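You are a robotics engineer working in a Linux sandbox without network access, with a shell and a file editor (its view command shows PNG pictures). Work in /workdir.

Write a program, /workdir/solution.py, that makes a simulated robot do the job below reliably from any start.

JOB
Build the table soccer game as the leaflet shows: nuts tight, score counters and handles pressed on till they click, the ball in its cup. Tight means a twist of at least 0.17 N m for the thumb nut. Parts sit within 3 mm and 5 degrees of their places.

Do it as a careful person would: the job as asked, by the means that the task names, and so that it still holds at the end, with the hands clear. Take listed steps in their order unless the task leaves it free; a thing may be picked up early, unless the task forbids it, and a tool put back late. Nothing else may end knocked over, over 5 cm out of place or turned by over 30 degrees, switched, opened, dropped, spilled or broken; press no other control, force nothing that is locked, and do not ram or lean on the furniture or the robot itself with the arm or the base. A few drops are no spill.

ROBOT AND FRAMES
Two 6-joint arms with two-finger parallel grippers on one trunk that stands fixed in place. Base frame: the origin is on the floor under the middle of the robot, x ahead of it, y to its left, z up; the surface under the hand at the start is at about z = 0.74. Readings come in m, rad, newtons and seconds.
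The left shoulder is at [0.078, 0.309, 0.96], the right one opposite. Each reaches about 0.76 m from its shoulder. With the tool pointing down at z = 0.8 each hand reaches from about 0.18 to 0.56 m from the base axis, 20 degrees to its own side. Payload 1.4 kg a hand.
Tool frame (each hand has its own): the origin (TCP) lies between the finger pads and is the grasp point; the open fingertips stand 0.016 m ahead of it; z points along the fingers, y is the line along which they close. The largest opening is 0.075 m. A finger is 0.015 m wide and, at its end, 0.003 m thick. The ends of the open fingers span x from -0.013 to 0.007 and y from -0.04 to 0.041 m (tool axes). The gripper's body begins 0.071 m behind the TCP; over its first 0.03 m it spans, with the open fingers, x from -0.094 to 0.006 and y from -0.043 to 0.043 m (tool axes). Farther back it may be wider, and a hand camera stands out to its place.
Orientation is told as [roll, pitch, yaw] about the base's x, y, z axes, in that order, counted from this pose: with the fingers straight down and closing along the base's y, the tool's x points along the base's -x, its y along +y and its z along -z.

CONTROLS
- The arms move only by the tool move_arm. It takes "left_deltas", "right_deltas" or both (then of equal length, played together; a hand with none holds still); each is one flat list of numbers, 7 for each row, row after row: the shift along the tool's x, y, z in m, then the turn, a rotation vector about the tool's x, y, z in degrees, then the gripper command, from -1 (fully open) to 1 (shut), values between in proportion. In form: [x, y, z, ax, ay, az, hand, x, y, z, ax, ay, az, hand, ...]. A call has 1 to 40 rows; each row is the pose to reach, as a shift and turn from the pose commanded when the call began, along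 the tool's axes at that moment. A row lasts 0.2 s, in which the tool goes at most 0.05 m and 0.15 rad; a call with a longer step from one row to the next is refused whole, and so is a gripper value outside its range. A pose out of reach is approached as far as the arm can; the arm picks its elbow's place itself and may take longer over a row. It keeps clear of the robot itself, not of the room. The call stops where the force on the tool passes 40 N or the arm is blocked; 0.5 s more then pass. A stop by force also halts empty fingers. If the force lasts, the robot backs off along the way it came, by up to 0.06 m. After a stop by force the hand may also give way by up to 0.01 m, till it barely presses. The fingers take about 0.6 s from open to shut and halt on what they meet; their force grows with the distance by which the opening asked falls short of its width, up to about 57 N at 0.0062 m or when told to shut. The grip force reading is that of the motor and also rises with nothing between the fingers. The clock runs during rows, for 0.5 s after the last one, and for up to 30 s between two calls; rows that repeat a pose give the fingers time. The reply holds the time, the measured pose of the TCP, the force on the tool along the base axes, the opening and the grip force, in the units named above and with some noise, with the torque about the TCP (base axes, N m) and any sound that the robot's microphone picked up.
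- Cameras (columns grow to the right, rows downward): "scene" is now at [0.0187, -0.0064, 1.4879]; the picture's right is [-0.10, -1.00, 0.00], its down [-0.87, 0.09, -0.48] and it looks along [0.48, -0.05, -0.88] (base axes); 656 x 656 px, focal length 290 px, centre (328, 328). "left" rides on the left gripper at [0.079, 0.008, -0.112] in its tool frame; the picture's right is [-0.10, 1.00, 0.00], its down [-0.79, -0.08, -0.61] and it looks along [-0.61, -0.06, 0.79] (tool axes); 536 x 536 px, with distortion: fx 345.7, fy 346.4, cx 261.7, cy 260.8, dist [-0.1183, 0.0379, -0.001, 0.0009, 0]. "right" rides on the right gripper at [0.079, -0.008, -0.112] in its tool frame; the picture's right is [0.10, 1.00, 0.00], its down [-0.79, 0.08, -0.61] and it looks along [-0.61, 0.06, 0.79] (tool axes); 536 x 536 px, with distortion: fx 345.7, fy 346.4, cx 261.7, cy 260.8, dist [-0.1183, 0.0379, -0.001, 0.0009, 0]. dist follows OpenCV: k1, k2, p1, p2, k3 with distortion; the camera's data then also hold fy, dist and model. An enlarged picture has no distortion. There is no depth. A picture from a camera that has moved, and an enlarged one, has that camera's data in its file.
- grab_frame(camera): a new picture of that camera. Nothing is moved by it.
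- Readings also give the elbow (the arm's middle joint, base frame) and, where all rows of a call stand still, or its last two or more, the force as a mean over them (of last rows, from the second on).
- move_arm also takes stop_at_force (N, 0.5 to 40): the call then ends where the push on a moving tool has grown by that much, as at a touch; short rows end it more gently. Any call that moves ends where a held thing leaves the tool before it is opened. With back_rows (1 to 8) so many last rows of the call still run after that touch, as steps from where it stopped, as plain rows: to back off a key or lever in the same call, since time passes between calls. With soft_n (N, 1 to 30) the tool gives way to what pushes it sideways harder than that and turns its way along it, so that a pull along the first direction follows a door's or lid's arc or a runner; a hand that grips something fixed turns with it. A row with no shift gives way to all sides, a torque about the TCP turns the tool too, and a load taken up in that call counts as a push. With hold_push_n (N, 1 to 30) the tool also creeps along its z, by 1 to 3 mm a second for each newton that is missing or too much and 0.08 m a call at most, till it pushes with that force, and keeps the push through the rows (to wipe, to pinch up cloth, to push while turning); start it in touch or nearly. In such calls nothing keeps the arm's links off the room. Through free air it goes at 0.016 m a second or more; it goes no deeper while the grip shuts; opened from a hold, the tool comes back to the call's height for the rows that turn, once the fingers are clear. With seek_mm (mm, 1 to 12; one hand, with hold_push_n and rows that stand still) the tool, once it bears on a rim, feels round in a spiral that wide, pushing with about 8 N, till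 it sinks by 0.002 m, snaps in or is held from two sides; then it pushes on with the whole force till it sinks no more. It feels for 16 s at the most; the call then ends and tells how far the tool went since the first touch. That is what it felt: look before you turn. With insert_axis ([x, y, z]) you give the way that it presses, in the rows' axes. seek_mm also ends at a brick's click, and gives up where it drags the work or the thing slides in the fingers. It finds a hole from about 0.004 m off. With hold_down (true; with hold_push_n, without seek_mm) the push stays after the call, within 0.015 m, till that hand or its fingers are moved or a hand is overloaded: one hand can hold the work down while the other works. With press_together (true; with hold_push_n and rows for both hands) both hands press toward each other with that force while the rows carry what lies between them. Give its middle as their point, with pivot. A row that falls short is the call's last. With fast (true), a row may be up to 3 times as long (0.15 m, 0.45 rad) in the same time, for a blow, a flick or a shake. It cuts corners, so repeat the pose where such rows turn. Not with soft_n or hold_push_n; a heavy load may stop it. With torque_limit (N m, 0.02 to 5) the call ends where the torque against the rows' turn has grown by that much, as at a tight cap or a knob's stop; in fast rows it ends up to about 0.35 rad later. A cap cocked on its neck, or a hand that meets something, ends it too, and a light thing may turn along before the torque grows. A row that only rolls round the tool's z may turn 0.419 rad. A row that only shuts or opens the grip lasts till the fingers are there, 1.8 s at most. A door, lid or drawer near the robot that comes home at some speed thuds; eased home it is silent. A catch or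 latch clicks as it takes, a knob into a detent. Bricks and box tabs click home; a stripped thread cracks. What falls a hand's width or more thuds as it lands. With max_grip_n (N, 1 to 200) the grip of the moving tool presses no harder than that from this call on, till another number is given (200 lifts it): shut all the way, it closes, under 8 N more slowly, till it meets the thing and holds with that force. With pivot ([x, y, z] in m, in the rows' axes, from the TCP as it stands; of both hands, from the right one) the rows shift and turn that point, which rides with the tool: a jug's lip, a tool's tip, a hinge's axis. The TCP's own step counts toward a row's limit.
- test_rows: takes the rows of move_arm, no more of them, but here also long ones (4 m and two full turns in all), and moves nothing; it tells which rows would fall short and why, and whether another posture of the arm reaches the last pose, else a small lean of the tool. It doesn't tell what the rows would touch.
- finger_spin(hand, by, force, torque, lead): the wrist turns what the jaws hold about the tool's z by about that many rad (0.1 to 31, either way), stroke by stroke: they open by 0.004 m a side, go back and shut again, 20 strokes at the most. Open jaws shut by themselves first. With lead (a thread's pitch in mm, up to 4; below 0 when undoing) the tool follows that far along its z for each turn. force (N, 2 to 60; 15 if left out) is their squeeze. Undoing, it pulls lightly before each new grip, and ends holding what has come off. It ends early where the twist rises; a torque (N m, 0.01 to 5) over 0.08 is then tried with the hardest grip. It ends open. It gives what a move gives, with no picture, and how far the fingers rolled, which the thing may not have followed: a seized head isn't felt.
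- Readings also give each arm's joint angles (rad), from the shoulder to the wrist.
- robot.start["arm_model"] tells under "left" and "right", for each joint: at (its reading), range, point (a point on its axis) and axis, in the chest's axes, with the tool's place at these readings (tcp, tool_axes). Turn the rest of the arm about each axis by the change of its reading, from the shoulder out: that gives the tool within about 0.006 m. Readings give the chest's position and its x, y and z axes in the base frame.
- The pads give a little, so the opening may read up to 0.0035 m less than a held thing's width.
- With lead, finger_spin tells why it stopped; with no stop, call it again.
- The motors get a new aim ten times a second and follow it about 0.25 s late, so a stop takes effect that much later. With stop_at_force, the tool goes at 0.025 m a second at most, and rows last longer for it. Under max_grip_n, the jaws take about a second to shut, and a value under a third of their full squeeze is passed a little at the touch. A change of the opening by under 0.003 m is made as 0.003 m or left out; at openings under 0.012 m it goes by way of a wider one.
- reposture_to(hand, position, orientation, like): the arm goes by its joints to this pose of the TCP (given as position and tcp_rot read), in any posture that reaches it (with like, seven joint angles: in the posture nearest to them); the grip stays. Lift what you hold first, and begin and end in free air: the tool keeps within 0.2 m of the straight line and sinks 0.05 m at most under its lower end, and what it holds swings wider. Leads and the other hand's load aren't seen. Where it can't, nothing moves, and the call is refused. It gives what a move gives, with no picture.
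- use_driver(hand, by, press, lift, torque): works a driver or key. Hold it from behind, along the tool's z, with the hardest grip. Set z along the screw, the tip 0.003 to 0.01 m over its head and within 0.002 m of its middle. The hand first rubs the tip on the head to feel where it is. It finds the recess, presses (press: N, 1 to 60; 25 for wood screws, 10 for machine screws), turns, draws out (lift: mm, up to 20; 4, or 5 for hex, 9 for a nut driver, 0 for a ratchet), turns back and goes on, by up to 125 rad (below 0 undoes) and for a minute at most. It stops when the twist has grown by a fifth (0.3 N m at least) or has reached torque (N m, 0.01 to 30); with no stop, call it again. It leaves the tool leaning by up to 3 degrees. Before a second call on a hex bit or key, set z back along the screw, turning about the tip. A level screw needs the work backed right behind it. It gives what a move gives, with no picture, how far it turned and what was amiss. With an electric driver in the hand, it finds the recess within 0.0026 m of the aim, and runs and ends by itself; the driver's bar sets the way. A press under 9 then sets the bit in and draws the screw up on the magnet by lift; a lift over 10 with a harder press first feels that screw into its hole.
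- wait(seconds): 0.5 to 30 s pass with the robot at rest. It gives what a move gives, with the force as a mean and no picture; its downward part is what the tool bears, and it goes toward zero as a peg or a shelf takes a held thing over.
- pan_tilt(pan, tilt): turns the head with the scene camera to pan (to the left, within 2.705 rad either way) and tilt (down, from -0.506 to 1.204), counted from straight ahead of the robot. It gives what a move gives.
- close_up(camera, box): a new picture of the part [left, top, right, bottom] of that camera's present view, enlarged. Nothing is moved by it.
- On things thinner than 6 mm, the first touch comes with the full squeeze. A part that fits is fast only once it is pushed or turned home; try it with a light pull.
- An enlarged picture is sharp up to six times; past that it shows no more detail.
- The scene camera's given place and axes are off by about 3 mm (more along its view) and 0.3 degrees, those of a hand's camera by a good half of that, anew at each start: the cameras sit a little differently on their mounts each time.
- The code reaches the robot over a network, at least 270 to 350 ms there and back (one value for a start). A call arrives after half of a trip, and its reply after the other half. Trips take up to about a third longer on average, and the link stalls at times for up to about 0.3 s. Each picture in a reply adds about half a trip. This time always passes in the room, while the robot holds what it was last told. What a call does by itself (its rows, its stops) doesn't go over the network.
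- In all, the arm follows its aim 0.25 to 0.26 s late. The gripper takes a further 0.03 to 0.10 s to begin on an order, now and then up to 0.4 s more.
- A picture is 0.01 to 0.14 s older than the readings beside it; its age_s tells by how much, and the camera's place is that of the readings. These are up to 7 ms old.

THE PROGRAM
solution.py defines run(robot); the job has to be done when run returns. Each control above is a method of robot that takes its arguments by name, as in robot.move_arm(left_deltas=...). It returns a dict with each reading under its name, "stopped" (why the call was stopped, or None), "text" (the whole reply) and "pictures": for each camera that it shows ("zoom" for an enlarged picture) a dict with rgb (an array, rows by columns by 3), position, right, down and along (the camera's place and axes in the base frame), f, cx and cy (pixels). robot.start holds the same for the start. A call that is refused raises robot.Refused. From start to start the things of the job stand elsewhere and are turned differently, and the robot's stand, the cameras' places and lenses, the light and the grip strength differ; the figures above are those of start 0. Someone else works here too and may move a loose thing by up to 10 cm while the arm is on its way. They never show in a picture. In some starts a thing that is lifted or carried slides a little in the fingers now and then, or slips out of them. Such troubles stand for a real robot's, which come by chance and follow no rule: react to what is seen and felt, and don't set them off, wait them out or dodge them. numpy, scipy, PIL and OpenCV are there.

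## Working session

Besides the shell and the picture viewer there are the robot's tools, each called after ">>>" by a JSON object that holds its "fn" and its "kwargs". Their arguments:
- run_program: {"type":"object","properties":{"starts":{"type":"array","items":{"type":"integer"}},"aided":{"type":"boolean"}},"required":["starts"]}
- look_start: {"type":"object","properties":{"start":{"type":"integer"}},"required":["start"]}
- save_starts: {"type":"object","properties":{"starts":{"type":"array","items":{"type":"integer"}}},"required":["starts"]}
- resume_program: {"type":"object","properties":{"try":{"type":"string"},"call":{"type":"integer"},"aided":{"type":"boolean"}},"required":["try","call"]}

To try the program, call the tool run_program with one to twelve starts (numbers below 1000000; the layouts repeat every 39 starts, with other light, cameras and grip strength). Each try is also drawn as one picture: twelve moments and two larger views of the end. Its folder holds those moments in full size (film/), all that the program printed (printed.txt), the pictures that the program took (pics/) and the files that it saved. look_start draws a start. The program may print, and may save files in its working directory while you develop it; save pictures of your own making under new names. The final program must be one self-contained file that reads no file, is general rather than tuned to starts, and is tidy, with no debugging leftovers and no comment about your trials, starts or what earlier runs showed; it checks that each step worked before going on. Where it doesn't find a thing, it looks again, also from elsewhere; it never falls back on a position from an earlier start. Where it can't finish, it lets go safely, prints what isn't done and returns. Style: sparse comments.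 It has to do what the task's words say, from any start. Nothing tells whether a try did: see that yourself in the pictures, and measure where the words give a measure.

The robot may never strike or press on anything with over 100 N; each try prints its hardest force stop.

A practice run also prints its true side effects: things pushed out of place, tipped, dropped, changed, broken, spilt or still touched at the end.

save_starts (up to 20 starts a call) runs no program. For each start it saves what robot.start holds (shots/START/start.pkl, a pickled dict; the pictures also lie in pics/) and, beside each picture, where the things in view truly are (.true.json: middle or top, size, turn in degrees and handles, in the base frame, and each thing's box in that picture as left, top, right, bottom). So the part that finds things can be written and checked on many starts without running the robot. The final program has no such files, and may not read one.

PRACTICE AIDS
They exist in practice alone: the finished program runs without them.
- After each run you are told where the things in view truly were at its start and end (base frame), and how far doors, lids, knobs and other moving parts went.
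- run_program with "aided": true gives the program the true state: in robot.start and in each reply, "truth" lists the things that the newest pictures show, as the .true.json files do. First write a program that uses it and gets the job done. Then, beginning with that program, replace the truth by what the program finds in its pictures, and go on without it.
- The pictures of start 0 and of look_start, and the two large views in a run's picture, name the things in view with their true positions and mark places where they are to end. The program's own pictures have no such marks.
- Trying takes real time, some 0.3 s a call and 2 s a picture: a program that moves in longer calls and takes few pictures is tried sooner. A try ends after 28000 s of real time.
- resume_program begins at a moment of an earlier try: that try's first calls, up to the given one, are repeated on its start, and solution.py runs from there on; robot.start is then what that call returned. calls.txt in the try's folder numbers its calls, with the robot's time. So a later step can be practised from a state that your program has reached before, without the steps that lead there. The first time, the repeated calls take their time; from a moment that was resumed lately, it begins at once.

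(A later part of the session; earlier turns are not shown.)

```bash
cd /workdir/src; cat a_base.py a_kin.py b_solid.py c_parts.py c_types.py
```

```text
"""Builds the table soccer game with two arms, guided by the hand cameras."""
import functools
import itertools

import cv2
import numpy as np
from scipy.spatial.transform import Rotation

MM = 1e-3
TABLE = 0.74
X, Y, Z = np.eye(3)
DOWN = np.diag([-1.0, 1.0, -1.0])
norm = np.linalg.norm
rad = np.radians


# ---------------------------------------------------------------- frames

def turn(w):
    return cv2.Rodrigues(np.asarray(w, float))[0]


def rotvec(R):
    return Rotation.from_matrix(R).as_rotvec()


def frame(p=(0, 0, 0), R=None):
    T = np.eye(4)
    T[:3, 3] = p
    if R is not None:
        T[:3, :3] = R
    return T


def flat(x, y, yaw, z=TABLE):
    return frame((x, y, z), turn(Z * yaw))


def inv(T):
    return frame(-T[:3, :3].T @ T[:3, 3], T[:3, :3].T)


def put(T, P):
    return np.asarray(P, float) @ T[:3, :3].T + T[:3, 3]


def shifted(T, d):
    return frame(T[:3, 3] + d, T[:3, :3])


def nudge(T, v):
    return T @ frame(v[:3], turn(v[3:]))


def gap(A, B):
    """The shift and turn, in A's axes, that lead from A to B."""
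    D = inv(A) @ B
    return np.r_[D[:3, 3], rotvec(D[:3, :3])]


def yaw_of(T):
    return np.arctan2(T[1, 0], T[0, 0])


def wrap(a):
    return (a + np.pi) % (2 * np.pi) - np.pi


def unit(v):
    return v / np.maximum(norm(v, axis=-1, keepdims=True), 1e-12)


# ---------------------------------------------------------------- arm geometry

BASE = {"left": np.array([0.06, 0.3, 0.96]), "right": np.array([0.06, -0.3, 0.96])}
SHOULDER, UPPER, FORE, BEND, WRIST = 0.02, 0.264, 0.2522, 0.24, 0.0738
HAND = np.array([0.0443, 0.0, 0.1664])
LOW = np.array([-2.5, -1.53, BEND, -1.535, -1.535, -2.059])
HIGH = np.array([2.5, 2.05, 3.05, 1.535, 1.535, 2.059])


def joints(side, T):
    """Joint angles for tool poses; the elbow's falls below its limit where they are out of reach."""
    R = T[..., :3, :3]
    d = T[..., :3, 3] - R @ HAND - BASE[side]
    a = np.arctan2(d[..., 1], d[..., 0])
    ca, sa = np.cos(a)[..., None], np.sin(a)[..., None]
    R = R @ DOWN
    m0, m1, m2 = ca * R[..., 0, :] + sa * R[..., 1, :], ca * R[..., 1, :] - sa * R[..., 0, :], R[..., 2, :]
    pitch = np.arctan2(m0[..., 2], m2[..., 2])
    r = np.hypot(d[..., 0], d[..., 1]) - SHOULDER + WRIST * np.sin(pitch)
    z = d[..., 2] + WRIST * np.cos(pitch)
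    k = (r * r + z * z - UPPER ** 2 - FORE ** 2) / (2 * UPPER * FORE)
    e = np.arccos(np.clip(k, -1, 1))
    lift = np.arctan2(r, z) - np.arctan2(FORE * np.sin(e), UPPER + FORE * np.cos(e))
    return np.stack([a, lift, e + BEND - np.maximum(k - 1, 0), np.pi + pitch - lift - e - BEND,
                     -np.arcsin(np.clip(m1[..., 2], -1, 1)), np.arctan2(m1[..., 0], m1[..., 1])], -1)


def links(side, q):
    """The joints' axes and places, and the tool's pose."""
    A = turn(Z * q[0])
    out, across = A[:, 0], A[:, 1]
    shoulder = BASE[side] + SHOULDER * out
    elbow = shoulder + UPPER * (np.sin(q[1]) * out + np.cos(q[1]) * Z)
    fore = q[1] + q[2] - BEND
    wrist = elbow + FORE * (np.sin(fore) * out + np.cos(fore) * Z)
    P = A @ turn(Y * (q[1] + q[2] + q[3] - np.pi))
    centre = wrist - WRIST * P[:, 2]
    R = P @ turn(X * q[4]) @ turn(Z * q[5]) @ DOWN
    axes = np.array([Z, across, across, across, P[:, 0], -R[:, 2]])
    return axes, np.array([BASE[side], shoulder, elbow, wrist, centre, centre]), frame(centre + R @ HAND, R)


def weight_torques(axes, at, T):
    masses = [(1, 1.2, (at[1] + at[2]) / 2), (2, 1.0, (at[2] + at[3]) / 2), (3, 0.8, (at[3] + at[4]) / 2),
              (5, 0.8, put(T, (-0.04, 0, -0.11)))]
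    return sum(np.sum(np.cross(p - at, -9.8 * m * Z) * axes, 1) * (np.arange(6) <= i) for i, m, p in masses)


# ---------------------------------------------------------------- solid models (dimensions in mm)

def box(x0, x1, y0, y1, z0, z1):
    return np.array([[(x0, y0, z), (x1, y0, z), (x1, y1, z), (x0, y1, z)] for z in (z0, z1)], float)


def lathe(profile, at=(0, 0, 0), axis=2, sides=16):
    """A convex body of revolution from (height, radius) pairs."""
    a = (np.arange(sides) + 0.5) * 2 * np.pi / sides
    rings = np.array([np.c_[r * np.cos(a), r * np.sin(a), np.full(sides, h)] for h, r in profile])
    return np.roll(rings, axis - 2, axis=2) + at


def circle(r, at=(0, 0, 0), axis=2, sides=24):
    ring = lathe([(0, r)], at, axis, sides)[0]
    return list(zip(ring, np.roll(ring, -1, 0)))


def outline(*corners):
    return list(zip(corners[:-1], corners[1:]))


class Body:
    """Convex solids, with sample points on their edges and on marks drawn on them."""

    def __init__(self, solids, marks=(), stripes=(), step=4.0):
        self.solids = [np.asarray(s, float) * MM for s in solids]
        planes, self.first, edges = [], [], []
        for s in self.solids:
            mid, nxt = s.mean((0, 1)), np.roll(s, -1, 1)
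            side = unit(np.cross(nxt[1:] - s[:-1], s[1:] - nxt[:-1]))
            side *= np.sign(np.sum(side * (s[:-1] + nxt[1:] - 2 * mid), -1))[..., None]
            caps = [unit(np.cross(r[1] - r[0], r[2] - r[0])) for r in (s[0], s[-1])]
            caps = [n * np.sign(n @ (r[0] - mid)) for n, r in zip(caps, (s[0], s[-1]))]
            normals = np.r_[side.reshape(-1, 3), caps]
            self.first.append(sum(map(len, planes)))
            planes.append(np.c_[normals, -(s.reshape(-1, 3) @ normals.T).max(0)])
            bands = [np.tile(caps[0], (s.shape[1], 1)), *side, np.tile(caps[1], (s.shape[1], 1))]
            for i, ring in enumerate(s):
                edges += zip(ring, nxt[i], bands[i], bands[i + 1], itertools.repeat(0))
                if i:
                    edges += zip(s[i - 1], ring, bands[i], np.roll(bands[i], 1, 0), itertools.repeat(0))
        self.planes = np.concatenate(planes)
        for kind, lines in ((1, marks), (2, stripes)):
            edges += [(np.array(a) * MM, np.array(b) * MM, Z, Z, kind) for a, b in lines]
        rows = []
        for a, b, n1, n2, kind in edges:
            n = int(norm(b - a) / (step * MM) + 0.613) or 1
            rows += [np.r_[a + (b - a) * (i + 0.5) / n, unit(b - a), n1, n2, kind, norm(b - a) / n]
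                     for i in range(n)]
        rows = np.array(rows)
        p, n1, n2 = rows[:, :3], rows[:, 6:9], rows[:, 9:12]
        covered = self.inside(p + (n1 - n2) * 2e-4) != self.inside(p + (n2 - n1) * 2e-4)
        buried = self.inside(p + (n1 + n2) * 2e-4)
        square = np.abs(np.sum(n1 * n2, 1)) < 0.1
        rows = rows[(rows[:, 12] > 0) | ~(buried | (covered & square))]
        self.p, self.dir, self.n1, self.n2 = (rows[:, i:i + 3] for i in (0, 3, 6, 9))
        self.kind, self.length = rows[:, 12].astype(int), rows[:, 13]
        self.sharp = np.sum(self.n1 * self.n2, 1) < 0.3
        self.corners = np.concatenate([s.reshape(-1, 3) for s in self.solids])
        self.low, self.high = self.corners.min(0), self.corners.max(0)

    def distance(self, P):
        """A lower bound of each point's distance from the body; negative inside."""
        s = P @ self.planes[:, :3].T + self.planes[:, 3]
        return np.maximum.reduceat(s, self.first, 1).min(1)

    def inside(self, P):
        return self.distance(P) < 0

    def hides(self, P, eye, grow):
        sp = (P @ self.planes[:, :3].T + (self.planes[:, 3] - grow)).astype(np.float32)
        se = (self.planes[:, :3] @ eye + self.planes[:, 3] - grow).astype(np.float32)
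        t = sp / (sp - se + 1e-12)
        enter = np.where(sp > 0, np.where(se > 0, 2, t), 0)
        leave = np.where((se > 0) & (sp <= 0), t, 1)
        return (np.maximum.reduceat(enter, self.first, 1) < np.minimum.reduceat(leave, self.first, 1)).any(1)

    def seen(self, eye):
        """The samples that form a visible edge from this eye point, and which of them are outlines."""
        v = eye - self.p
        f1, f2 = np.sum(v * self.n1, 1) > 0, np.sum(v * self.n2, 1) > 0
        i = np.flatnonzero((f1 != f2) | (self.sharp & f1) | (self.kind > 0))
        i = i[~self.hides(self.p[i], eye, -0.15 * MM)]
        return i, (f1 != f2)[i]


@functools.lru_cache(None)
def hand_at(width, camera=True):
    """Fingers, gripper body and camera in the tool's frame, at this opening."""
    solids = [box(-96, 6, -45, 45, -100, -62), box(-78, -10, -34, 34, -240, -100)]
    solids += [box(-10, 98, -24, 24, -134, -98)] * camera
    for s in (1, -1):
        def ring(z, x0, x1, thick):
            inner, outer = s * width / 2, s * (width / 2 + thick)
            return [(x0, inner, z), (x1, inner, z), (x1, outer, z), (x0, outer, z)]
        solids += [[ring(16, -12, 2, 3), ring(-25, -52, 4, 16)],
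                   [ring(-25, -52, 4, 16), ring(-48, -96, 5, 26), ring(-71, -96, 6, 26)]]
    return Body(solids, step=10)


def sphere(r, at, sides=16):
    return lathe([(r * np.sin(a), r * np.cos(a)) for a in np.linspace(-1.35, 1.35, sides // 2)], at, sides=sides)


def slotted_wall(span, slots, bottom, top):
    cuts = [-span] + [x + e * 3.8 for x in slots for e in (-1, 1)] + [span]
    return [box(-span, span, 83, 95, 0, bottom)] + [box(a, b, 83, 95, bottom, top) for a, b in zip(cuts[::2], cuts[1::2])]


def mirrored(solids, *axes):
    for axis in axes:
        solids = solids + [np.asarray(s) * (1 - 2 * np.eye(3)[axis]) for s in solids]
    return solids


FEET = 4
SLOTS = (-100, -34, 34, 100)
CUP = (-163.8, -68)
MEN = {2: (-28, 28), 3: (-46, 0, 46)}


def case_body():
    z = 10.2
    solids = [box(-150, 150, -83, 83, 0, 10), lathe([(28, 12.8), (35.7, 12.8)], (*CUP, 0))]
    solids += mirrored(slotted_wall(150, SLOTS, 47, 54), 1)
    solids += mirrored([box(150, 172.5, -40, 40, 0, 10), box(172.5, 175.5, -40, 40, 0, 17.5)], 0)
    solids += mirrored([box(138, 150, 31, 83, 0, 54), lathe([(54, 3), (76.5, 3), (78, 2)], (132, 89, 0), sides=12),
                        lathe([(54, 2.3), (62, 1.5)], (144, 42, 0), sides=12)], 0, 1)
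    marks = circle(7.9, (*CUP, 35.7))
    stripes = outline((132, 76.7, z), (-132, 76.7, z), (-132, -76.7, z), (132, -76.7, z), (132, 76.7, z))
    stripes += [((0, -76.7, z), (0, 76.7, z))] + circle(24.4, (0, 0, z), sides=48)
    for s in (1, -1):
        stripes += outline((s * 132, 39.5, z), (s * 99.9, 39.5, z), (s * 99.9, -39.5, z), (s * 132, -39.5, z))
        marks += [((s * 138, -83, z), (s * 138, 83, z)), ((-138, s * 83, z), (138, s * 83, z))]
    feet = box(-100, 100, -60, 60, 0, FEET)
    return Body([s + Z * FEET for s in solids] + [feet], marks + Z * FEET, stripes + Z * FEET)


def goal_body():
    solids = [box(12, 15, -27.2, 27.2, 0, 40), box(-15, 12, -27.2, 27.2, 37, 40), box(-15, -12, -27.2, 27.2, 30, 37)]
    solids += mirrored([box(-15, 15, 27.2, 30, 0, 40), box(-2, 1.2, 30, 36, 0, 40)], 1)
    net = outline(*[(x, y, 40.2) for x, y in ((-9.6, 22.8), (9.6, 22.8), (9.6, -22.8), (-9.6, -22.8), (-9.6, 22.8))])
    return Body([s - [0, 0, 20] for s in solids], np.array(net) - [0, 0, 20], step=3)


def rod_solids(men):
    """The coloured solids and the others; the bare end points along y."""
    painted = [lathe([(-122, 4), (-113, 4)], axis=1, sides=12)]
    plain = [lathe([(-113, 3), (149.5, 3)], axis=1, sides=12)] + mirrored([lathe([(63, 6), (69, 6)], axis=1, sides=12)], 1)
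    for y in MEN[men]:
        painted += [box(-4.9, 4.9, y - 7.3, y + 7.3, -11.7, 6.9), sphere(5, (0, y, 13), 10),
                    box(-3.7, 3.7, y - 5.6, y + 5.6, -35.6, -30)]
        plain += [box(-3.8, 3.8, y - 5.5, y + 5.5, -30, -11.7)]
    return painted, plain


def counter_solids():
    painted = [box(-6.9, 6.9, -49.9, 49.9, 0, 9.8)] + mirrored([box(-4.7, 4.7, 31.3, 35.4, 9.8, 24)], 1)
    beads = [lathe([(-3, 4.6), (-1.5, 5.9), (1.5, 5.9), (3, 4.6)], (0, 7.5 * i, 17.5), 1, 10) for i in range(-2, 3)]
    return painted + beads[::2], beads[1::2]


# ---------------------------------------------------------------- kinds of things

CELL, CORNER, GRID = 0.0025, np.array([0.1, -0.7]), (300, 570)
CELLS = np.stack(np.meshgrid(*map(np.arange, GRID), indexing="ij"), -1) * CELL + CORNER
GROUND = np.dstack([CELLS, np.full(GRID, TABLE)])
HALF = {axis: turn(np.pi * v) for axis, v in zip("xyz", (X, Y, Z))}


TILTS = (-45, -35, -25, -15, -7, 0, 7, 15, 22, 28, 33)


def grasps(point, across, width, bite=4.0, cost=0.0, down=-Z, tilts=TILTS):
    """Tool poses in a body's frame that pinch it at a point, leaning away from the camera by each tilt."""
    found = []
    for y, tilt in itertools.product((across, -across), rad(tilts)):
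        R = np.transpose([np.cross(y, down), y, down]) @ turn(Y * tilt)
        tip = np.array([-5 - 7 * np.clip(tilt / 0.5, -1, 1), 0, 16])
        sink = bite - (7 - abs(tip[0] + 5)) * abs(np.sin(tilt))
        found.append((frame((np.array(point) + down * sink - R @ tip) * MM, R), width * MM, cost))
    return found


def all_round(width, bite):
    return [g for a in range(0, 180, 15) for g in grasps((0, 0, 0), turn(Z * rad(a))[:, 0], width, bite)]


class Kind:
    """A body, its coloured patches, the ways it can lie and be gripped, and the turns that leave it the same."""

    def __init__(self, name, body, patches, rests=((0, 0, 0),), twins=(), yaws=24, grips=(), squeeze=30, poises=((0, 0, 0),)):
        self.name, self.body, self.yaws, self.squeeze = name, body, yaws, squeeze
        self.patches = [(tint, body.solids if solids is None else [s * MM for s in solids]) for tint, solids in patches]
        self.tint = self.patches[0][0] if patches[0][1] is None else None
        self.paint = body if self.tint else Body(patches[0][1], step=100)
        mixes = [np.random.default_rng(0).dirichlet(np.full(s.size // 3, 6 / s.size), 200 // len(self.patches[0][1]))
                 @ s.reshape(-1, 3) for s in self.patches[0][1]]
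        self.dots = np.concatenate(mixes)
        self.twins = [np.eye(4)] + [frame(R=R) for R in twins]
        self.rests, self.poises = ([frame(Z * -(body.corners @ turn(rad(w))[2]).min(), turn(rad(w))) for w in turns]
                                   for turns in (rests, poises))
        self.radius = norm(body.corners, axis=1).max()
        grips = [g for g in grips if hand_at(round(g[1] / MM) + 1).distance(put(inv(g[0]), body.p)).min() > 0]
        self.grasps, self.widths, self.costs = (np.array([g[i] for g in grips]) for i in range(3))

    def settled(self, T):
        """The nearest pose in which it lies on the table."""
        rest = max((rest @ S for rest in self.rests for S in self.twins), key=lambda rest: rest[2, :3] @ T[2, :3])
        R = T[:3, :3] @ rest[:3, :3].T
        return flat(*T[:2, 3], np.arctan2(R[1, 0] - R[0, 1], R[0, 0] + R[1, 1])) @ rest

    def headings(self, rest):
        up = self.rests[rest][2, :3]
        repeats = sum(np.allclose(S[:3, :3] @ up, up) for S in self.twins)
        return np.arange(max(self.yaws // repeats, 1)) * 2 * np.pi / self.yaws

    @functools.lru_cache(600)
    def stencils(self, rest, yaw):
        """For each colour: its height, and weights that favour it on the body and not beside it."""
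        T, half, result = flat(0, 0, yaw, 0) @ self.rests[rest], int(self.radius / CELL) + 5, []
        for tint, solids in self.patches:
            mask, solids = np.zeros((2 * half + 1,) * 2, np.uint8), [put(T, s.reshape(-1, 3)) for s in solids]
            for s in solids:
                cv2.fillConvexPoly(mask, cv2.convexHull(np.int32((s[:, 1::-1] / CELL + half) * 8)), 1, shift=3)
            band = cv2.dilate(mask, np.ones((7, 7))) - cv2.dilate(mask, np.ones((3, 3)))
            level = 0.75 * np.median([s[:, 2].max() for s in solids]) + 0.25 * min(s[:, 2].min() for s in solids)
            result.append((tint, round(level / 0.005) * 0.005, np.float32(mask / mask.sum() - 0.8 * band / band.sum()) / len(self.patches)))
        return result


def rod_kind(team, men):
    painted, plain = rod_solids(men)
    grips = [g for y in MEN[men] for g in grasps((0, y, 0), X, 10, 4, abs(y - 10) / 100)]
    grips += [g for y in np.convolve(MEN[men], [0.5, 0.5], "valid") for down in (X, -X) for g in grasps((0, y, 0), Z, 6, 3.5, 0.5, down)]
    return Kind(f"{team.__name__} {'attack' if men == 3 else 'defense'} rod", Body(painted + plain),
                [(team, painted)], [(0, 86, 0), (0, -86, 0), (0, 0, 0)], yaws=120, grips=grips)


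def counter_kind(team):
    painted, plain = counter_solids()
    grips = grasps((0, 0, 6), X, 13.8, 3.5)
    grips += [g for y in (-33, 0, 33) for g in grasps((0, y, 11.8), Z, 23.7, 4, abs(y) / 100, X)]
    for T, width, cost in grasps((0, 0, 0), Y, 70.8, 0, 1.5, X, (-45, -38, -30, 30, 38, 45)):
        tips = put(T, np.array([(-12, 0, 16), (2, 0, 16)]) * MM)
        if T[2, 2] < 0:
            grips.append((shifted(T, [4 * MM - tips[:, 0].max(), 0, 12.5 * MM - tips[:, 2].min()]), width, cost))
    body = Body(painted + plain, [e for y in (42, -42) for z in (-0.1, 9.9) for e in circle(3.1, (0, y, z))], step=3)
    return Kind(f"{team.__name__} score counter", body, [(team, painted)], [(0, 90, 0), (0, 0, 0)], [HALF["z"]], 48, grips, 50,
                [(0, lean, 0) for lean in (0, 90, 12, 20, 27)])


def rack_kinds():
    walls = mirrored(slotted_wall(90, RACKED, 42, 49), 1) + mirrored([box(31, 40, -83, 83, 0, 7)], 0)
    rods = [[[s + [x, 0, 45] for s in group] for group in rod_solids(men)] for x, men in zip(RACKED, (3, 2, 2, 3))]
    full = Body(walls + [s for rod in rods for group in rod for s in group], step=5)
    patches = [(blue, rods[0][0] + rods[1][0]), (red, rods[2][0] + rods[3][0])]
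    return Kind("rack", Body(walls), patches), Kind("rack", full, patches, yaws=60)


RACKED = (-67.5, -22.5, 22.5, 67.5)
SPUN = [turn(Z * rad(a)) for a in range(15, 360, 15)]
RACK, FULL_RACK = rack_kinds()
PITCH = [box(-98, 98, -42, 42, 14.1, 14.4)] + mirrored([box(-138, 138, 42, 83, 14.1, 14.4)], 1)
CASE = Kind("case", case_body(), [(green, PITCH), (red, [box(-132, -100, -39, 39, 13, 14)]),
                                  (blue, [box(100, 132, -39, 39, 13, 14)])], yaws=60, squeeze=57,
            grips=[g for x, y, z in itertools.product((-67, 0, 67), (-89, 89), (34, 52))
                   for g in grasps((x, y, z), Y, 15, 8, abs(x) / 200 + (z - 34) / 30, tilts=TILTS[2:-2])])
GOAL = Kind("goal", goal_body(), [(white, None)], [(0, 0, 0), (0, 90, 0), (0, -90, 0), (180, 0, 0)],
            grips=grasps((0, 0, 12), X, 30, 6), squeeze=20)
RODS = [rod_kind(blue, 3), rod_kind(blue, 2), rod_kind(red, 2), rod_kind(red, 3)]
RAIL = Kind("side rail", Body([box(-150, 150, -9, 9, -6, 6)],
                              [e for x in (132, -132) for z in (6.05, -6.05) for e in circle(3.7, (x, 0, z))]),
            [(brown, None)], twins=HALF.values(), yaws=90, squeeze=57,
            grips=[g for x in (-105, -70, -35, 0, 35, 70, 105) for g in grasps((x, 0, 0), Y, 18, 4, (x / 100) ** 2)])
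NUT = Kind("thumb nut", Body([lathe([(-6, 11.6), (-5, 12.3), (4.5, 12.3), (6, 11)], sides=24)],
                             circle(3.35, (0, 0, 6.05)) + circle(3.35, (0, 0, -6.05)), step=2),
           [(dark, None)], twins=SPUN, yaws=1, grips=all_round(24.6, 3.5))
RING = Kind("ring", Body([lathe([(-5, 16.5), (5, 16.5)], sides=24)], circle(8, (0, 0, 5.05)), step=2), [(dark, None)], yaws=1)
HANDLE = Kind("handle", Body([lathe([(-31, 8.6), (-27.7, 10.84), (27.7, 10.84), (31, 8.6)], axis=1, sides=8)],
                             circle(3.1, (0, -31.05, 0), 1), step=2),
              [(dark, None)], squeeze=57, grips=grasps((0, 0, 0), X, 20, 7) + grasps((0, 0, 0), Y, 62, 7, 0.6))
COUNTERS = [counter_kind(red), counter_kind(blue)]
BALL = Kind("ball", Body([sphere(11.1, (0, 0, 0), 24)], step=2), [(orange, None)], twins=SPUN, yaws=1,
            grips=all_round(22, 5), squeeze=15)
LOOSE = {GOAL: 2, RAIL: 2, HANDLE: 4, NUT: 4, RING: 1, BALL: 1, COUNTERS[0]: 1, COUNTERS[1]: 1}
```

```bash
cd /workdir/src; cat e_arm.py g_find.py
```

```text
# ---------------------------------------------------------------- moving an arm

STIFFNESS = np.array([80.0, 80.0, 80.0, 10.0, 10.0, 10.0])
FRICTION = rad([[0.28, 0.6, 0.55, 0.3, 0.3, 0.3], [-0.28, -0.9, -0.6, -0.4, -0.3, -0.3]])
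SAG = rad([0, 0.05, 0.05, 0.38, 0.38, 0.38])
USUAL = np.r_[np.zeros(13), rad(-0.85), -0.002, -0.002]
RUN_UP = rad([0.7, 1.0, 1.0, 1.0, 1.0, 1.0])
OPEN = 0.075
PAD = np.array([-0.005, 0, 0.012])
HULL = np.array([(x * MM, s * y * MM, z * MM, 1) for x, y, z in ((-5, 43, 16), (4, 55, -25), (-52, 55, -25), (5, 60, -50),
                                                                 (-100, 55, -50), (-90, 35, -130), (95, 20, -105)) for s in (1, -1)])
LIMB = Body([box(-45, 300, -50, 50, -50, 80)], step=100)


class Trouble(Exception):
    pass


def drive(aims, **options):
    """Plays joint commands on one or both arms. False if the move was cut short."""
    for i in range(0, len(next(iter(aims.values()))), 40):
        rows = {arm.side + "_deltas": arm.rows(path[i:i + 40]) for arm, path in aims.items()}
        robot = next(iter(aims)).robot
        try:
            reply = robot.move_arm(**rows, **options)
        except robot.Refused as refusal:
            raise Trouble(f"a move was refused: {refusal}")
        short = "out of reach" in reply["text"]
        for arm, path in aims.items():
            arm.read(reply)
            arm.aim = path[i:i + 40][-1]
            if reply["stopped"] or short:
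                arm.aim, arm.exact = arm.q, False
        if reply["stopped"] or short:
            return False
    return True


def camera_pose(picture):
    u, _, v = np.linalg.svd(np.array([picture["right"], picture["down"], picture["along"]]).T)
    return frame(picture["position"], u @ v)


def roomy(side, T):
    """Whether the hand and its camera keep away from the plate and the column that carry the arm."""
    P = T[..., :3, :] @ HULL.T
    plate = P[..., 0, :] + 3 * np.maximum(P[..., 2, :] - 0.88, 0)
    return (plate.min(-1) > 0.184) & (norm(P[..., :2, -2:].mean(-1) - BASE[side][:2], axis=-1) > 0.105)


class Arm:
    """One arm. Poses are true ones; q holds joint readings, and aim the joint angles last commanded.

    errors: six joint offsets, the camera's shift and turn, the base's tilt and height, the wrist's offset.
    """

    def __init__(self, robot, side):
        self.robot, self.side = robot, side
        self.errors = USUAL
        self.friction = FRICTION.copy()
        self.opening, self.shade, self.clicks = OPEN, WOOD, 0
        self.lens = robot.start["pictures"][side]
        self.read(robot.start)
        self.aim, self.exact = self.q, False
        self.mount = inv(links(side, self.q)[2]) @ camera_pose(self.lens)

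    def read(self, reply):
        R = Rotation.from_euler("xyz", reply[self.side + "_tcp_rot"]).as_matrix() @ DOWN
        self.q = joints(self.side, frame(reply[self.side + "_position"], R))
        self.width = reply[self.side + "_grip_width"]
        self.reply = reply
        self.clicks += any(sound in str(reply.get("heard")) for sound in ("snap", "click"))

    def bend(self, q):
        return self.errors[:6] + SAG * weight_torques(*links(self.side, q))

    @property
    def footing(self):
        return frame(BASE[self.side] + Z * self.errors[14], turn([*self.errors[12:14], 0])) @ frame(-BASE[self.side])

    def pose_at(self, q):
        axes, _, T = links(self.side, q + self.bend(q))
        return self.footing @ shifted(T, axes[4] * self.errors[15])

    def reading_for(self, T):
        T = inv(self.footing) @ T
        axes = links(self.side, joints(self.side, T))[0]
        q = joints(self.side, shifted(T, -axes[4] * self.errors[15]))
        return q - self.bend(q - self.errors[:6])

    def slack(self, T):
        """How far the nearest joint stays from its limit, in rad."""
        q = joints(self.side, inv(self.footing) @ T)
        straight = q[..., 2] - BEND - max(self.errors[2], 0)
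        q = q - self.errors[:6]
        room = np.minimum(q - LOW, HIGH - q)
        room[..., 2] = np.minimum(0.4 * (straight - 0.4), HIGH[2] - q[..., 2])
        return room.min(-1)

    @property
    def pose(self):
        return self.pose_at(self.q)

    @property
    def eye(self):
        return nudge(self.mount, self.errors[6:12])

    @property
    def hand(self):
        return hand_at(round(self.width / MM))

    def paced(self, path, pace=1.0):
        """Rows along a joint path that start and end gently."""
        path = [q for a, b in zip(path, path[1:]) for q in np.linspace(a, b, int(np.abs(b - a).max() / 0.2) + 1, False)] + [path[-1]]
        poses = [links(self.side, q)[2] for q in path]
        steps = np.array([gap(a, b) for a, b in zip(poses, poses[1:])])
        cost = np.max([norm(steps[:, :3], axis=1) / 0.04, norm(steps[:, 3:], axis=1) / 0.115,
                       np.abs(np.diff(path, axis=0)).max(1) / 0.16], 0)
        s = np.r_[0, np.cumsum(cost / pace + 1e-9)]
        for n in itertools.count(2):
            speed = np.minimum(1, np.minimum(np.arange(1, n + 1) * 0.45, (np.arange(n, 0, -1) - 0.55) * 0.4))
            if speed.sum() >= s[-1]:
                at = np.cumsum(speed) * s[-1] / speed.sum()
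                return list(np.array([np.interp(at, s, joint) for joint in np.transpose(path)]).T)

    def line(self, A, B, pace=1.0):
        step = np.r_[B[:3, 3] - A[:3, 3], rotvec(A[:3, :3].T @ B[:3, :3])]
        n = 2 + int(norm(step[:3]) / 0.02 + norm(step[3:]) / 0.1)
        return self.paced([self.reading_for(frame(A[:3, 3] + t * step[:3], A[:3, :3] @ turn(t * step[3:])))
                           for t in np.linspace(0, 1, n)], pace)

    def leading(self, path):
        """Commands that run ahead of a path by what friction holds each joint back."""
        last, ahead, aims = self.q, np.clip(self.aim - self.q, *self.friction[::-1] * 1.3), []
        for q in path:
            moving = np.abs(q - last) > rad(0.04)
            ahead = np.where(moving, np.where(q > last, *self.friction), ahead)
            last = np.where(moving, q, last)
            aims.append(last + ahead)
        return aims

    def rows(self, aims):
        start = links(self.side, self.aim)[2]
        steps = np.array([gap(start, links(self.side, q)[2]) for q in aims])
        grip = np.full(len(aims), np.clip(1 - 2 * self.opening / OPEN, -1, 1))
        return np.c_[steps[:, :3], np.degrees(steps[:, 3:]), grip].ravel().tolist()

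    def send(self, aims, **options):
        return drive({self: aims}, **options)

    def anchor(self):
        """Makes the commanded pose known again after a move that was cut short."""
        T = links(self.side, self.q)[2]
        try:
            reply = self.robot.reposture_to(
                hand=self.side, position=T[:3, 3].tolist(), like=self.reply[self.side + "_joint angles"],
                orientation=Rotation.from_matrix(T[:3, :3] @ DOWN).as_euler("xyz").tolist())
        except self.robot.Refused:
            return
        self.aim, self.exact = self.q, True
        self.read(reply)

    def effort(self, q, force):
        """How far the commands must lie beyond a posture for the fingertips to exert this force."""
        axes, at, T = links(self.side, q + self.bend(q))
        return np.sum(np.cross(put(T, PAD) - at, force) * axes, 1) / STIFFNESS

    def strength(self, T, way):
        """The hardest push along a way whose commands stay within what the arm accepts."""
        q = self.reading_for(T)
        start, effort = links(self.side, q)[2], self.effort(q, way)
        lag = gap(start, links(self.side, q + effort)[2])
        for force in min(0.096 / norm(lag[:3]), 0.38 / norm(lag[3:]), 40) * np.array([1, 0.85, 0.7, 0.5]):
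            aim = q + effort * force
            if min((aim - LOW).min(), (HIGH - aim).min(), aim[2] - BEND - 0.1) > 0.02 and roomy(self.side, links(self.side, aim)[2]):
                return force
        return 0.0

    def follow(self, path, rest=1, free=True, **options):
        before = ([self.q] * 3 + path)[-4]
        aims = self.leading(path)
        done = self.send(aims + aims[-1:] * rest, **options)
        if done and free and rest:
            slid = path[-1] - before
            for way, sign in enumerate((1, -1)):
                seen = (sign * slid > rad(0.15)) & (sign * slid < rad(2.5))
                lag = FRICTION[way] + np.clip(self.aim - self.q - FRICTION[way], -rad(0.6), rad(0.6))
                self.friction[way] += 0.3 * seen * (lag - self.friction[way])
        return done

    def ramp(self, aim, rows=3, **options):
        """Shifts the commands evenly, in at least so many rows."""
        rows = max(rows, int(np.abs(aim - self.aim).max() / 0.04) + 1)
        return self.send(list(np.linspace(self.aim, aim, rows + 1)[1:]), **options)

    def relax(self):
        self.ramp(self.q, 2)

    def glide(self, T, pace=1.0, **options):
        return self.follow(self.line(self.pose, T, pace), **options)

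    def peck(self, T, way, depth=0.0, back=0.009):
        """Draws back and comes up to a pose along a line, and on by a depth. Every joint comes from the
        same side each time, so that friction repeats itself."""
        steps = np.r_[np.linspace(-back, -0.002, 6), np.arange(-0.0005, depth, 0.0015), depth]
        path = np.array([self.reading_for(shifted(T, way * s)) for s in steps])
        run = path[5] - path[0]
        extra = np.where(run < -rad(0.1), -1, 1) * np.maximum(RUN_UP - np.abs(run), 0)
        path -= np.outer(np.clip(1 - np.arange(len(path)) / 5, 0, 1) ** 1.3, extra)
        clear = self.pose
        clear = shifted(clear, way * min((T[:3, 3] - clear[:3, 3]) @ way - back, 0))
        lead_in = self.paced([self.q, self.reading_for(clear), path[0]], 0.3)
        return self.follow(lead_in + list(path), 2, free=False)

    def grip(self, opening, **options):
        self.opening = opening
        return self.send([self.aim], **options)

    def shut(self, **options):
        """Closes the fingers, and waits till they stand still."""
        self.opening = 0
        self.send([(self.aim + self.q) / 2], **options)
        for _ in range(4):
            before = self.width
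            self.send([self.aim])
            if before - self.width < MM:
                return

    def holding(self):
        self.shut()
        return self.width > 0.002

    def bear(self, path, force):
        """Commands that follow a path while the fingertips exert a force."""
        return [aim + self.effort(q, force) for aim, q in zip(self.leading(path), path)]

    def lifted(self, T, rise):
        """This pose raised, and drawn in or pushed out as far as the arm's reach and its column demand."""
        T = shifted(T, Z * rise)
        for _ in range(25):
            q, outward = self.reading_for(T), unit((put(T, -HAND) - BASE[self.side]) * [1, 1, 0])
            if not roomy(self.side, T):
                T = shifted(T, (outward + X) * 0.002)
            elif q[2] - BEND < 0.42 or q[3] > HIGH[3] - 0.02:
                T = shifted(T, outward * -0.004)
            else:
                break
        return T

    def bulk(self):
        """The bodies that make up this arm where it stands."""
        axes, at, T = links(self.side, self.q + self.bend(self.q))
        limbs = [frame(a, np.transpose([unit(b - a), axes[1], np.cross(unit(b - a), axes[1])]))
                 for a, b in (at[1:3], at[2:4])]
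        return [(self.hand, T, 8 * MM)] + [(LIMB, L, 8 * MM) for L in limbs]

    def snap(self, points=None, margin=12):
        """An enlarged picture that takes in these points, or the whole view."""
        lens, size = self.lens, len(self.lens["rgb"])
        middle, half = np.full(2, size / 2), size / 2
        if points is not None:
            q = put(inv(self.pose @ self.eye), points)
            xy = np.clip(q[:, :2] / np.maximum(q[:, 2:], 0.01), -1, 1)
            r2 = np.sum(xy ** 2, 1, keepdims=True)
            uv = xy * (1 + lens["dist"][0] * r2 + lens["dist"][1] * r2 ** 2) * lens["f"] + [lens["cx"], lens["cy"]]
            low, high = np.clip(uv.min(0) - margin, 0, size), np.clip(uv.max(0) + margin, 0, size)
            half = max((high - low).max() / 2, size / 10)
            middle = np.clip((low + high) / 2, half, size - half)
        box = np.clip(np.r_[middle - half, middle + half], 0, size).round().tolist()
        picture = self.robot.close_up(camera=self.side, box=box)["pictures"]["zoom"]
        self.q = joints(self.side, camera_pose(picture) @ inv(self.mount))
        return picture

    def viewpoints(self, target, distance, slants=(0, 15, 30, 45, 55), yaws=range(-180, 180, 15)):
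        """Tool poses from which the camera sees a point clear of the fingers, the handiest first."""
        ray = np.array([-np.sin(rad(18)), 0, np.cos(rad(18))])
        R = np.array([turn(Z * rad(yaw)) @ turn(Y * rad(18 - slant)) @ DOWN for slant in slants for yaw in yaws])
        T = np.tile(np.eye(4), (len(R), 1, 1))
        T[:, :3, :3], T[:, :3, 3] = R, target - R @ (ray * distance + self.mount[:3, 3])
        cost = norm((joints(self.side, T) - self.q) * [1.5, 1, 1, 1, 1, 1], axis=1)
        cost += np.repeat(slants, len(yaws)) / 25
        T = T[np.argsort(cost)]
        return T[(self.slack(T) > 0.08) & roomy(self.side, T)]
# ---------------------------------------------------------------- finding things by colour

class Chart:
    """The table from above: what some views agree on, apart from what known things cover in them.

    A base is a known thing that is searched like the table.
    """

    def __init__(self, views, known=(), base=None):
        self.views, self.known, self.base = views, known, base
        covers = [other for other in known if base is None or other[0] is not base.body]
        self.free = [view.open & ~view.shadow(covers) for view in views]
        self.layers = {}

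    def layer(self, tint=None, level=0.0):
        """How much of each cell has this colour at this height; with no colour, how much is bare."""
        if (tint, level) not in self.layers:
            total, seen = np.zeros((2, *GRID), np.float32)
            for view, free in zip(self.views, self.free):
                weight = view.sharpness(GROUND[::5, ::5] + [2 * CELL, 2 * CELL, 0])
                weight = cv2.resize(np.float32(weight), GRID[::-1])
                total += weight * view.from_above((tint(view.image) if tint else view.bare) * free, level)
                seen += weight * view.from_above(free, level)
            self.layers[tint, level] = total / (seen + 0.02)
        return self.layers[tint, level]

    def spot(self, kind, rests=None, least=0.4, count=6, floor=0.0):
        """Rough poses, the best first, at which a kind's colours show if it lies so high above the table."""
        found = []
        for rest in range(len(kind.rests)) if rests is None else rests:
            plans = [self.layer(tint, level + floor) for tint, level, _ in kind.stencils(rest, 0.0)]
            at = np.argwhere(sum(plans) > 0.5)
            if len(at) < 12:
                continue
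            low, high = np.maximum(at.min(0) - 20, 0), at.max(0) + 20
            plans = [plan[low[0]:high[0], low[1]:high[1]] for plan in plans]
            yaws = kind.headings(rest)
            scores = np.array([sum(cv2.filter2D(plan, -1, stencil, borderType=cv2.BORDER_CONSTANT)
                                   for plan, (*_, stencil) in zip(plans, kind.stencils(rest, yaw))) for yaw in yaws])
            best = scores.max(0)
            for i, j in np.argwhere((best > least) & (best == cv2.dilate(best, np.ones((13, 13))))):
                pose = flat(*CELLS[low[0] + i, low[1] + j], yaws[scores[:, i, j].argmax()], TABLE + floor) @ kind.rests[rest]
                found.append((best[i, j], pose))
        return sorted(found, key=lambda f: -f[0])[:count]

    def clearest(self, kind, T, count=3):
        P = put(T, kind.body.p[::7])
        worth = []
        for view, free in zip(self.views, self.free):
            u, v = np.int32(np.clip(view.pixels(P), -1, view.size)).T + 1
            worth.append(np.mean(np.pad(free, 1)[v, u] * view.sharpness(P)))
        return [i for i in np.argsort(worth)[::-1][:count] if worth[i] > 0.15 * max(worth)]

    def examine(self, kind, T):
        """The fitted pose, and from 0 to 1 how well edges and colour bear it out."""
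        chosen = self.clearest(kind, T)
        spread = resting(T, 4, 6 * (kind.yaws > 1), *(7, 6) * bool(self.base))
        found = fit([self.views[i] for i in chosen], kind.body, T, spread, self.known, kind.tint)
        both = either = 1e-6
        for i in chosen:
            view = self.views[i]
            near = view.shadow([(kind.body, found.pose, 5 * MM)]) & self.free[i]
            own, tinted = view.shadow([(kind.paint, found.pose, 0)])[near], kind.patches[0][0](view.image[near])
            both, either = both + own @ tinted, either + np.maximum(own, tinted).sum()
        return found, both / either


def find_landmark(view, kind, others=()):
    """The case or the full rack, in a picture whose camera may be some degrees off."""
    best = Fit(None)
    for _, T in Chart([view]).spot(kind, least=0.2, count=3):
        sight = T[:3, :3].T @ (T[:3, 3] - view.pose[:3, 3])
        spread = loose(4, 3.5)
        spread[:3, :3] += np.outer(sight, sight) * 0.04 ** 2
        found = fit([view], kind.body, T, spread, others, rounds=2)
        found = fit([view], kind.body, found.pose, spread / 2, others)
        best = max(best, found, key=lambda f: f.score * (f.count > 100))
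        if best.score > 0.65:
            break
    return best
```

```bash
cd /workdir/src; cat h_scene.py
```

```text
# ---------------------------------------------------------------- the scene

CRUISE = TABLE + 0.11
PARK = {"left": frame((0.28, 0.42, 0.97), DOWN), "right": frame((0.28, -0.42, 0.97), DOWN)}
REACH = np.minimum(*(norm(CELLS - base[:2], axis=2) for base in BASE.values()))
BLOCK = Body([box(-150, 150, -95, 95, -1, 58)], step=100)


def cells(P):
    return tuple(np.moveaxis(np.clip(np.rint((P[..., :2] - CORNER) / CELL).astype(int), 0, np.array(GRID) - 1), -1, 0))


def footprint(bodies):
    mask = np.zeros(GRID, np.uint8)
    for body, T, *_ in bodies:
        cv2.fillConvexPoly(mask, cv2.convexHull(np.int32((put(T, body.corners)[:, 1::-1] - CORNER[::-1]) / CELL + 0.5)), 1)
    return mask > 0


def distance_from(mask):
    return cv2.distanceTransform(np.uint8(~mask), cv2.DIST_L2, 5) * CELL


class Thing:
    """A body whose pose is kept relative to what carries it: a hand, another thing or nothing."""

    def __init__(self, kind, pose, base=None):
        self.kind, self.body = kind, kind.body
        self.move(pose, base)
        self.faced, self.fast, self.doubts = kind not in (GOAL, HANDLE), False, 0

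    def move(self, pose, base=None):
        self.base, self.local = base, pose if base is None else inv(base.pose) @ pose

    @property
    def pose(self):
        return self.local if self.base is None else self.base.pose @ self.local

    def box(self, margin=0.0):
        return put(self.pose, list(itertools.product(*zip(self.body.low - margin, self.body.high + margin))))


class Room:
    """What a hand or a part could run into, and the hand poses at which something went amiss."""

    def __init__(self, things, heights, misses):
        self.things, self.heights, self.misses = [(t.body, inv(t.pose), t.box(0.02)) for t in things], heights, misses
        self.points = np.concatenate([put(t.pose, t.body.p) for t in things])

    def around(self, body, T):
        """The clearance of a body, up to 0.02 m, from all but the table."""
        P = put(T, np.r_[body.p, body.corners])
        tall = self.heights[cells(P)]
        least = np.min(P[:, 2] - TABLE - tall, initial=0.02, where=tall > 0)
        for other, back, bounds in self.things:
            near = P[np.all((P > bounds.min(0)) & (P < bounds.max(0)), 1)]
            if len(near):
                least = min(least, other.distance(put(back, near)).min())
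        near = put(inv(T), self.points[self.points[:, 2] > P[:, 2].min() - 0.01])
        near = near[np.all((near > body.low - 0.02) & (near < body.high + 0.02), 1)]
        return min(least, body.distance(near).min()) if len(near) else least


class Scene:
    """What is known of the table, and the ways to move over it and learn more."""

    def __init__(self, robot):
        self.arms = self.left, self.right = Arm(robot, "left"), Arm(robot, "right")
        self.calibration = Calibration(self.arms)
        self.things, self.album, self.misses = [], [], []
        self.table = CELLS[..., 0] > 0.15
        self.heights = np.float32((CELLS[..., 0] > 0.7) | (CELLS[..., 1] > 0.52)) * 0.22

    def other(self, arm):
        return self.right if arm is self.left else self.left

    def bodies(self, *but):
        return [(thing.body, thing.pose, 2 * MM) for thing in self.things if thing not in but]

    def room(self, *but):
        return Room([thing for thing in self.things if thing not in but], self.heights, self.misses)

    def look(self, arm, points=None):
        picture = arm.snap(points)
        screens = [(hand_at(round(arm.width / MM), False), arm.pose, 2 * MM), *self.other(arm).bulk()]
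        view = View(picture, arm.pose @ arm.eye, screens, self.bodies(), self.table, arm.shade)
        view.arm, view.q, arm.shade = arm, arm.q, view.shade
        return view

    def headroom(self, T, points):
        """How far these points of the tool stay above the cruising height and above all that is tall."""
        P = put(T, points)
        return (P[:, 2] - np.maximum(CRUISE, TABLE + self.heights[cells(P)] + 0.02)).min()

    def load(self, arm):
        """What a hand should be holding, if anything."""
        return next((thing for thing in self.things if thing.base is arm), None)

    def travel(self, arm, T, rest=2, alone=True):
        """Up, across and down to a pose; if alone, with the other arm out of the way."""
        def raised(T):
            return arm.lifted(T, max(extra - self.headroom(T, points), 0))

        if alone:
            self.park(self.other(arm))
        load, points = self.load(arm), np.r_[arm.hand.corners, arm.hand.p[::3]]
        if load:
            points = np.r_[points, put(load.local, load.body.p[::5])]
        for extra in (0, 0.04):
            if not arm.exact:
                arm.glide(raised(arm.pose))
                arm.anchor()
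            A, A2, B2 = arm.pose, raised(arm.pose), raised(T)
            path = arm.paced([arm.reading_for(raised(arm.pose_at(q))) for q in np.linspace(*map(arm.reading_for, (A2, B2)), 12)])
            if norm(gap(A, A2)) > 0.003:
                path = arm.line(A, A2) + path
            if norm(gap(T, B2)) > 0.003:
                path += arm.line(B2, T)
            if arm.follow(path, rest=rest):
                return
            if load and not arm.holding():
                raise Trouble(f"the {load.kind.name} was dropped")
        raise Trouble("a move was cut short")

    def park(self, arm):
        if norm(gap(arm.pose, PARK[arm.side])[:3]) > 0.05:
            self.travel(arm, PARK[arm.side], 0, False)

    def nearest(self, point):
        return sorted(self.arms, key=lambda arm: norm(BASE[arm.side] - point) + 0.2 * norm(arm.pose[:3, 3] - point))

    def overlook(self, point, distance, count=1, arms=None, slants=(0, 15, 30, 45, 55)):
        """Takes an empty hand to look at a point, from so many sides."""
        views = []
        for arm in arms or self.nearest(point):
            for T in arm.viewpoints(point, distance, slants):
                apart = all(norm((T @ arm.eye - view.pose)[:3, 3]) > 0.4 * distance for view in views)
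                if len(views) < count and apart and self.headroom(T, hand_at(75).corners) > -0.015:
                    arm.opening = OPEN
                    self.travel(arm, T)
                    views.append(self.look(arm))
            if views:
                return views
        raise Trouble("a place cannot be looked at")

    # ------------------------------------------------------------ the first survey

    def discover(self, arm, kind, places):
        """Looks for a landmark from here, and then over each of these places."""
        for place in [None, *places]:
            view = self.overlook(np.array([*place, TABLE]), 0.36, 1, [arm], (15, 30))[0] if place else self.look(arm)
            self.album.append(view)
            found = find_landmark(view, kind)
            if found.score > 0.6 and found.count > 250:
                thing = Thing(kind, found.pose)
                thing.mark = self.calibration.landmark(found.pose)
                self.things.append(thing)
                self.sighted(view, found, thing)
                return thing
        raise Trouble(f"the {kind.name} was not found")

    def sighted(self, view, found, landmark):
        self.calibration.add(view, found, landmark.mark)
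        for thing in self.things:
            thing.move(self.calibration.pose(thing.mark))
        for view in self.album:
            view.pose = view.arm.pose_at(view.q) @ view.arm.eye

    def calibrate(self, arm, count):
        """Looks at the landmarks from the postures that tell most about the arm's errors."""
        calibration, done = self.calibration, []
        for _ in range(count):
            offers = []
            for thing, (distance, x) in itertools.product(self.things, ((0.25, -0.08), (0.3, 0.04), (0.38, 0), (0.45, 0))):
                for T in arm.viewpoints(thing.pose[:3, 3] + [x, 0, 0.03], distance, (0, 20, 40, 55), range(-180, 180, 30)):
                    q = arm.reading_for(T)
                    if self.headroom(T, arm.hand.corners) > 0.03 and all(np.abs(q - p).max() > 0.35 for p in done):
                        A, noise = calibration.linear(arm, q, thing.pose, thing.mark)
                        news = np.linalg.solve(noise + loose(0.3, 0.1), A @ calibration.spread @ A.T)
                        offers.append((np.linalg.slogdet(np.eye(6) + news)[1] - 0.6 * np.abs(q - arm.q).max(), T, thing))
            if not offers:
                return
            _, T, thing = max(offers, key=lambda offer: offer[0])
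            self.travel(arm, T)
            done.append(arm.q)
            view = self.look(arm)
            self.album.append(view)
            found = fit([view], thing.body, thing.pose, calibration.doubt(view, thing.pose, thing.mark))
            if found.score < 0.62:
                found = max(found, find_landmark(view, thing.kind), key=lambda f: f.score)
            if found.score > 0.6 and found.count > 150:
                self.sighted(view, found, thing)

    def sweep(self, arm, wanted, most, before=(), distance=0.31):
        """Yields views that between them cover the wanted cells, as far as this arm can see them."""
        def covered(eye):
            q = put(inv(eye), P)
            far, (x, y) = norm(q, axis=1), q[:, :2].T / np.abs(q[:, 2])
            shown = (q[:, 2] > 0) & (np.abs(x) < 0.7) & (y > -0.72) & (y < -0.08) & (far < 0.47) & (eye[2, 3] - TABLE > 0.62 * far)
            q = put(back, P[shown])
            shown[shown] = BLOCK.inside(q) | ~BLOCK.hides(q, put(back, eye[:3, 3]), 0)
            return shown

        P, back = GROUND[::8, ::8][wanted[::8, ::8]], inv(self.case.pose)
        enough = min(12, 0.15 * len(P))
        for view in before:
            P = P[~covered(view.pose)]
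        targets = np.unique(np.round(P / 0.1), axis=0) * [0.1, 0.1, 0] + Z * TABLE
        T = np.array([T for p in targets for T in arm.viewpoints(p, distance, (5, 25, 40), range(-180, 180, 45))
                      if self.headroom(T, arm.hand.corners) > 0.01])
        covers = np.array([covered(t @ arm.eye) for t in T])
        for _ in range(most if len(T) else 0):
            best = np.argmax(covers.sum(1) / (1.5 + np.abs(joints(arm.side, T) - arm.q).max(1)))
            if covers[best].sum() <= enough:
                return
            arm.opening = OPEN
            self.travel(arm, T[best])
            covers = covers[:, ~covers[best]]
            yield self.look(arm)

    def survey(self):
        wanted = self.table & (REACH < 0.76) & (np.abs(CELLS[..., 1]) < 0.62)
        self.park(self.left)
        self.case = self.discover(self.right, CASE, [(0.45, -0.15), (0.45, -0.35), (0.45, 0)])
        self.calibrate(self.right, 7)
        self.album += self.sweep(self.right, wanted & (CELLS[..., 1] < 0), 8, self.album)
        self.park(self.right)
        rack = self.discover(self.left, FULL_RACK, [(0.42, 0.42), (0.58, 0.42), (0.45, 0.2)])
        self.calibrate(self.left, 9)
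        self.album += self.sweep(self.left, wanted, 8, self.album)
        self.rack = Thing(RACK, rack.pose)
        self.things = [self.case, self.rack]
        self.things += [Thing(kind, rack.pose @ frame(np.array([x, 0, 45]) * MM), self.rack) for kind, x in zip(RODS, RACKED)]
        chart = Chart(self.album, self.bodies())
        self.map_table(chart)
        self.collect(chart, LOOSE, [0])
        self.map_heights(chart)

    def map_table(self, chart):
        clear = cv2.morphologyEx(np.uint8(chart.layer() > 0.7), cv2.MORPH_OPEN, np.ones((7, 7)))
        taken = footprint(self.bodies())
        labels = cv2.connectedComponents(clear | (distance_from(taken) < 0.015), connectivity=4)[1]
        top = np.isin(labels, labels[taken]) & (clear > 0)
        self.table = cv2.fillConvexPoly(np.zeros(GRID, np.uint8), cv2.convexHull(np.argwhere(top)[:, ::-1].copy()), 1) > 0

    def map_heights(self, chart):
        """Carves the space over unexplained cells wherever a view looked through it at the bare table."""
        x, y = np.moveaxis(CELLS, -1, 0)
        margins = (x > 0.64) & (y > -0.45) | (x > 0.28) & (y > self.rack.pose[1, 3])
        solid = margins & (chart.layer() < 0.4) & (distance_from(footprint(self.bodies())) > 0.03)
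        through = [cv2.erode(np.uint8(view.bare & free), np.ones((5, 5))) for view, free in zip(chart.views, chart.free)]
        heights = np.zeros(GRID, np.float32)
        for level in np.arange(0.02, 0.25, 0.02):
            for view, mask in zip(chart.views, through):
                if view.pose[2, 3] > TABLE + level + 0.03:
                    ahead = (GROUND + Z * level - view.pose[:3, 3]) @ view.pose[:3, 2] > 0.03
                    solid &= ~(ahead & (view.from_above(mask, level) > 0.9))
            heights[cv2.morphologyEx(np.uint8(solid), cv2.MORPH_OPEN, np.ones((5, 5))) > 0] = level + 0.02
        self.heights = cv2.dilate(heights, np.ones((7, 7)))

    def collect(self, chart, wanted, rests=None, floors=(0.0,)):
        """Adds, of each kind, up to so many things that the chart shows and that are not yet known."""
        offers, added, base = [], [], chart.base
        allowed = distance_from(footprint([(base.body, base.pose)]) if base else self.table) < 0.01
        for (kind, count), floor in itertools.product(wanted.items(), floors):
            spots = [spot for spot in chart.spot(kind, rests, count=100, floor=floor) if allowed[cells(spot[1][:3, 3])]]
            for likeness, T in spots[:count + (3 if base else 14)]:
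                found, overlap = chart.examine(kind, T)
                if found.score > (0.45 if base else 0.3) and overlap > 0.5:
                    offers.append((likeness * found.score * overlap, Thing(kind, found.pose if base else kind.settled(found.pose), base)))
        for worth, thing in sorted(offers, key=lambda offer: -offer[0]):
            own = footprint([(thing.body, thing.pose)])
            shared = (own & footprint([(t.body, t.pose) for t in added])).sum() / own.sum()
            if worth > 0.12 and shared < 0.25 and sum(t.kind is thing.kind for t in added) < wanted[thing.kind]:
                added.append(thing)
                log("found", thing.kind.name, thing.pose[:2, 3] * 1000, round(np.degrees(yaw_of(thing.pose))), round(worth, 2))
        self.things += added
        return added
```

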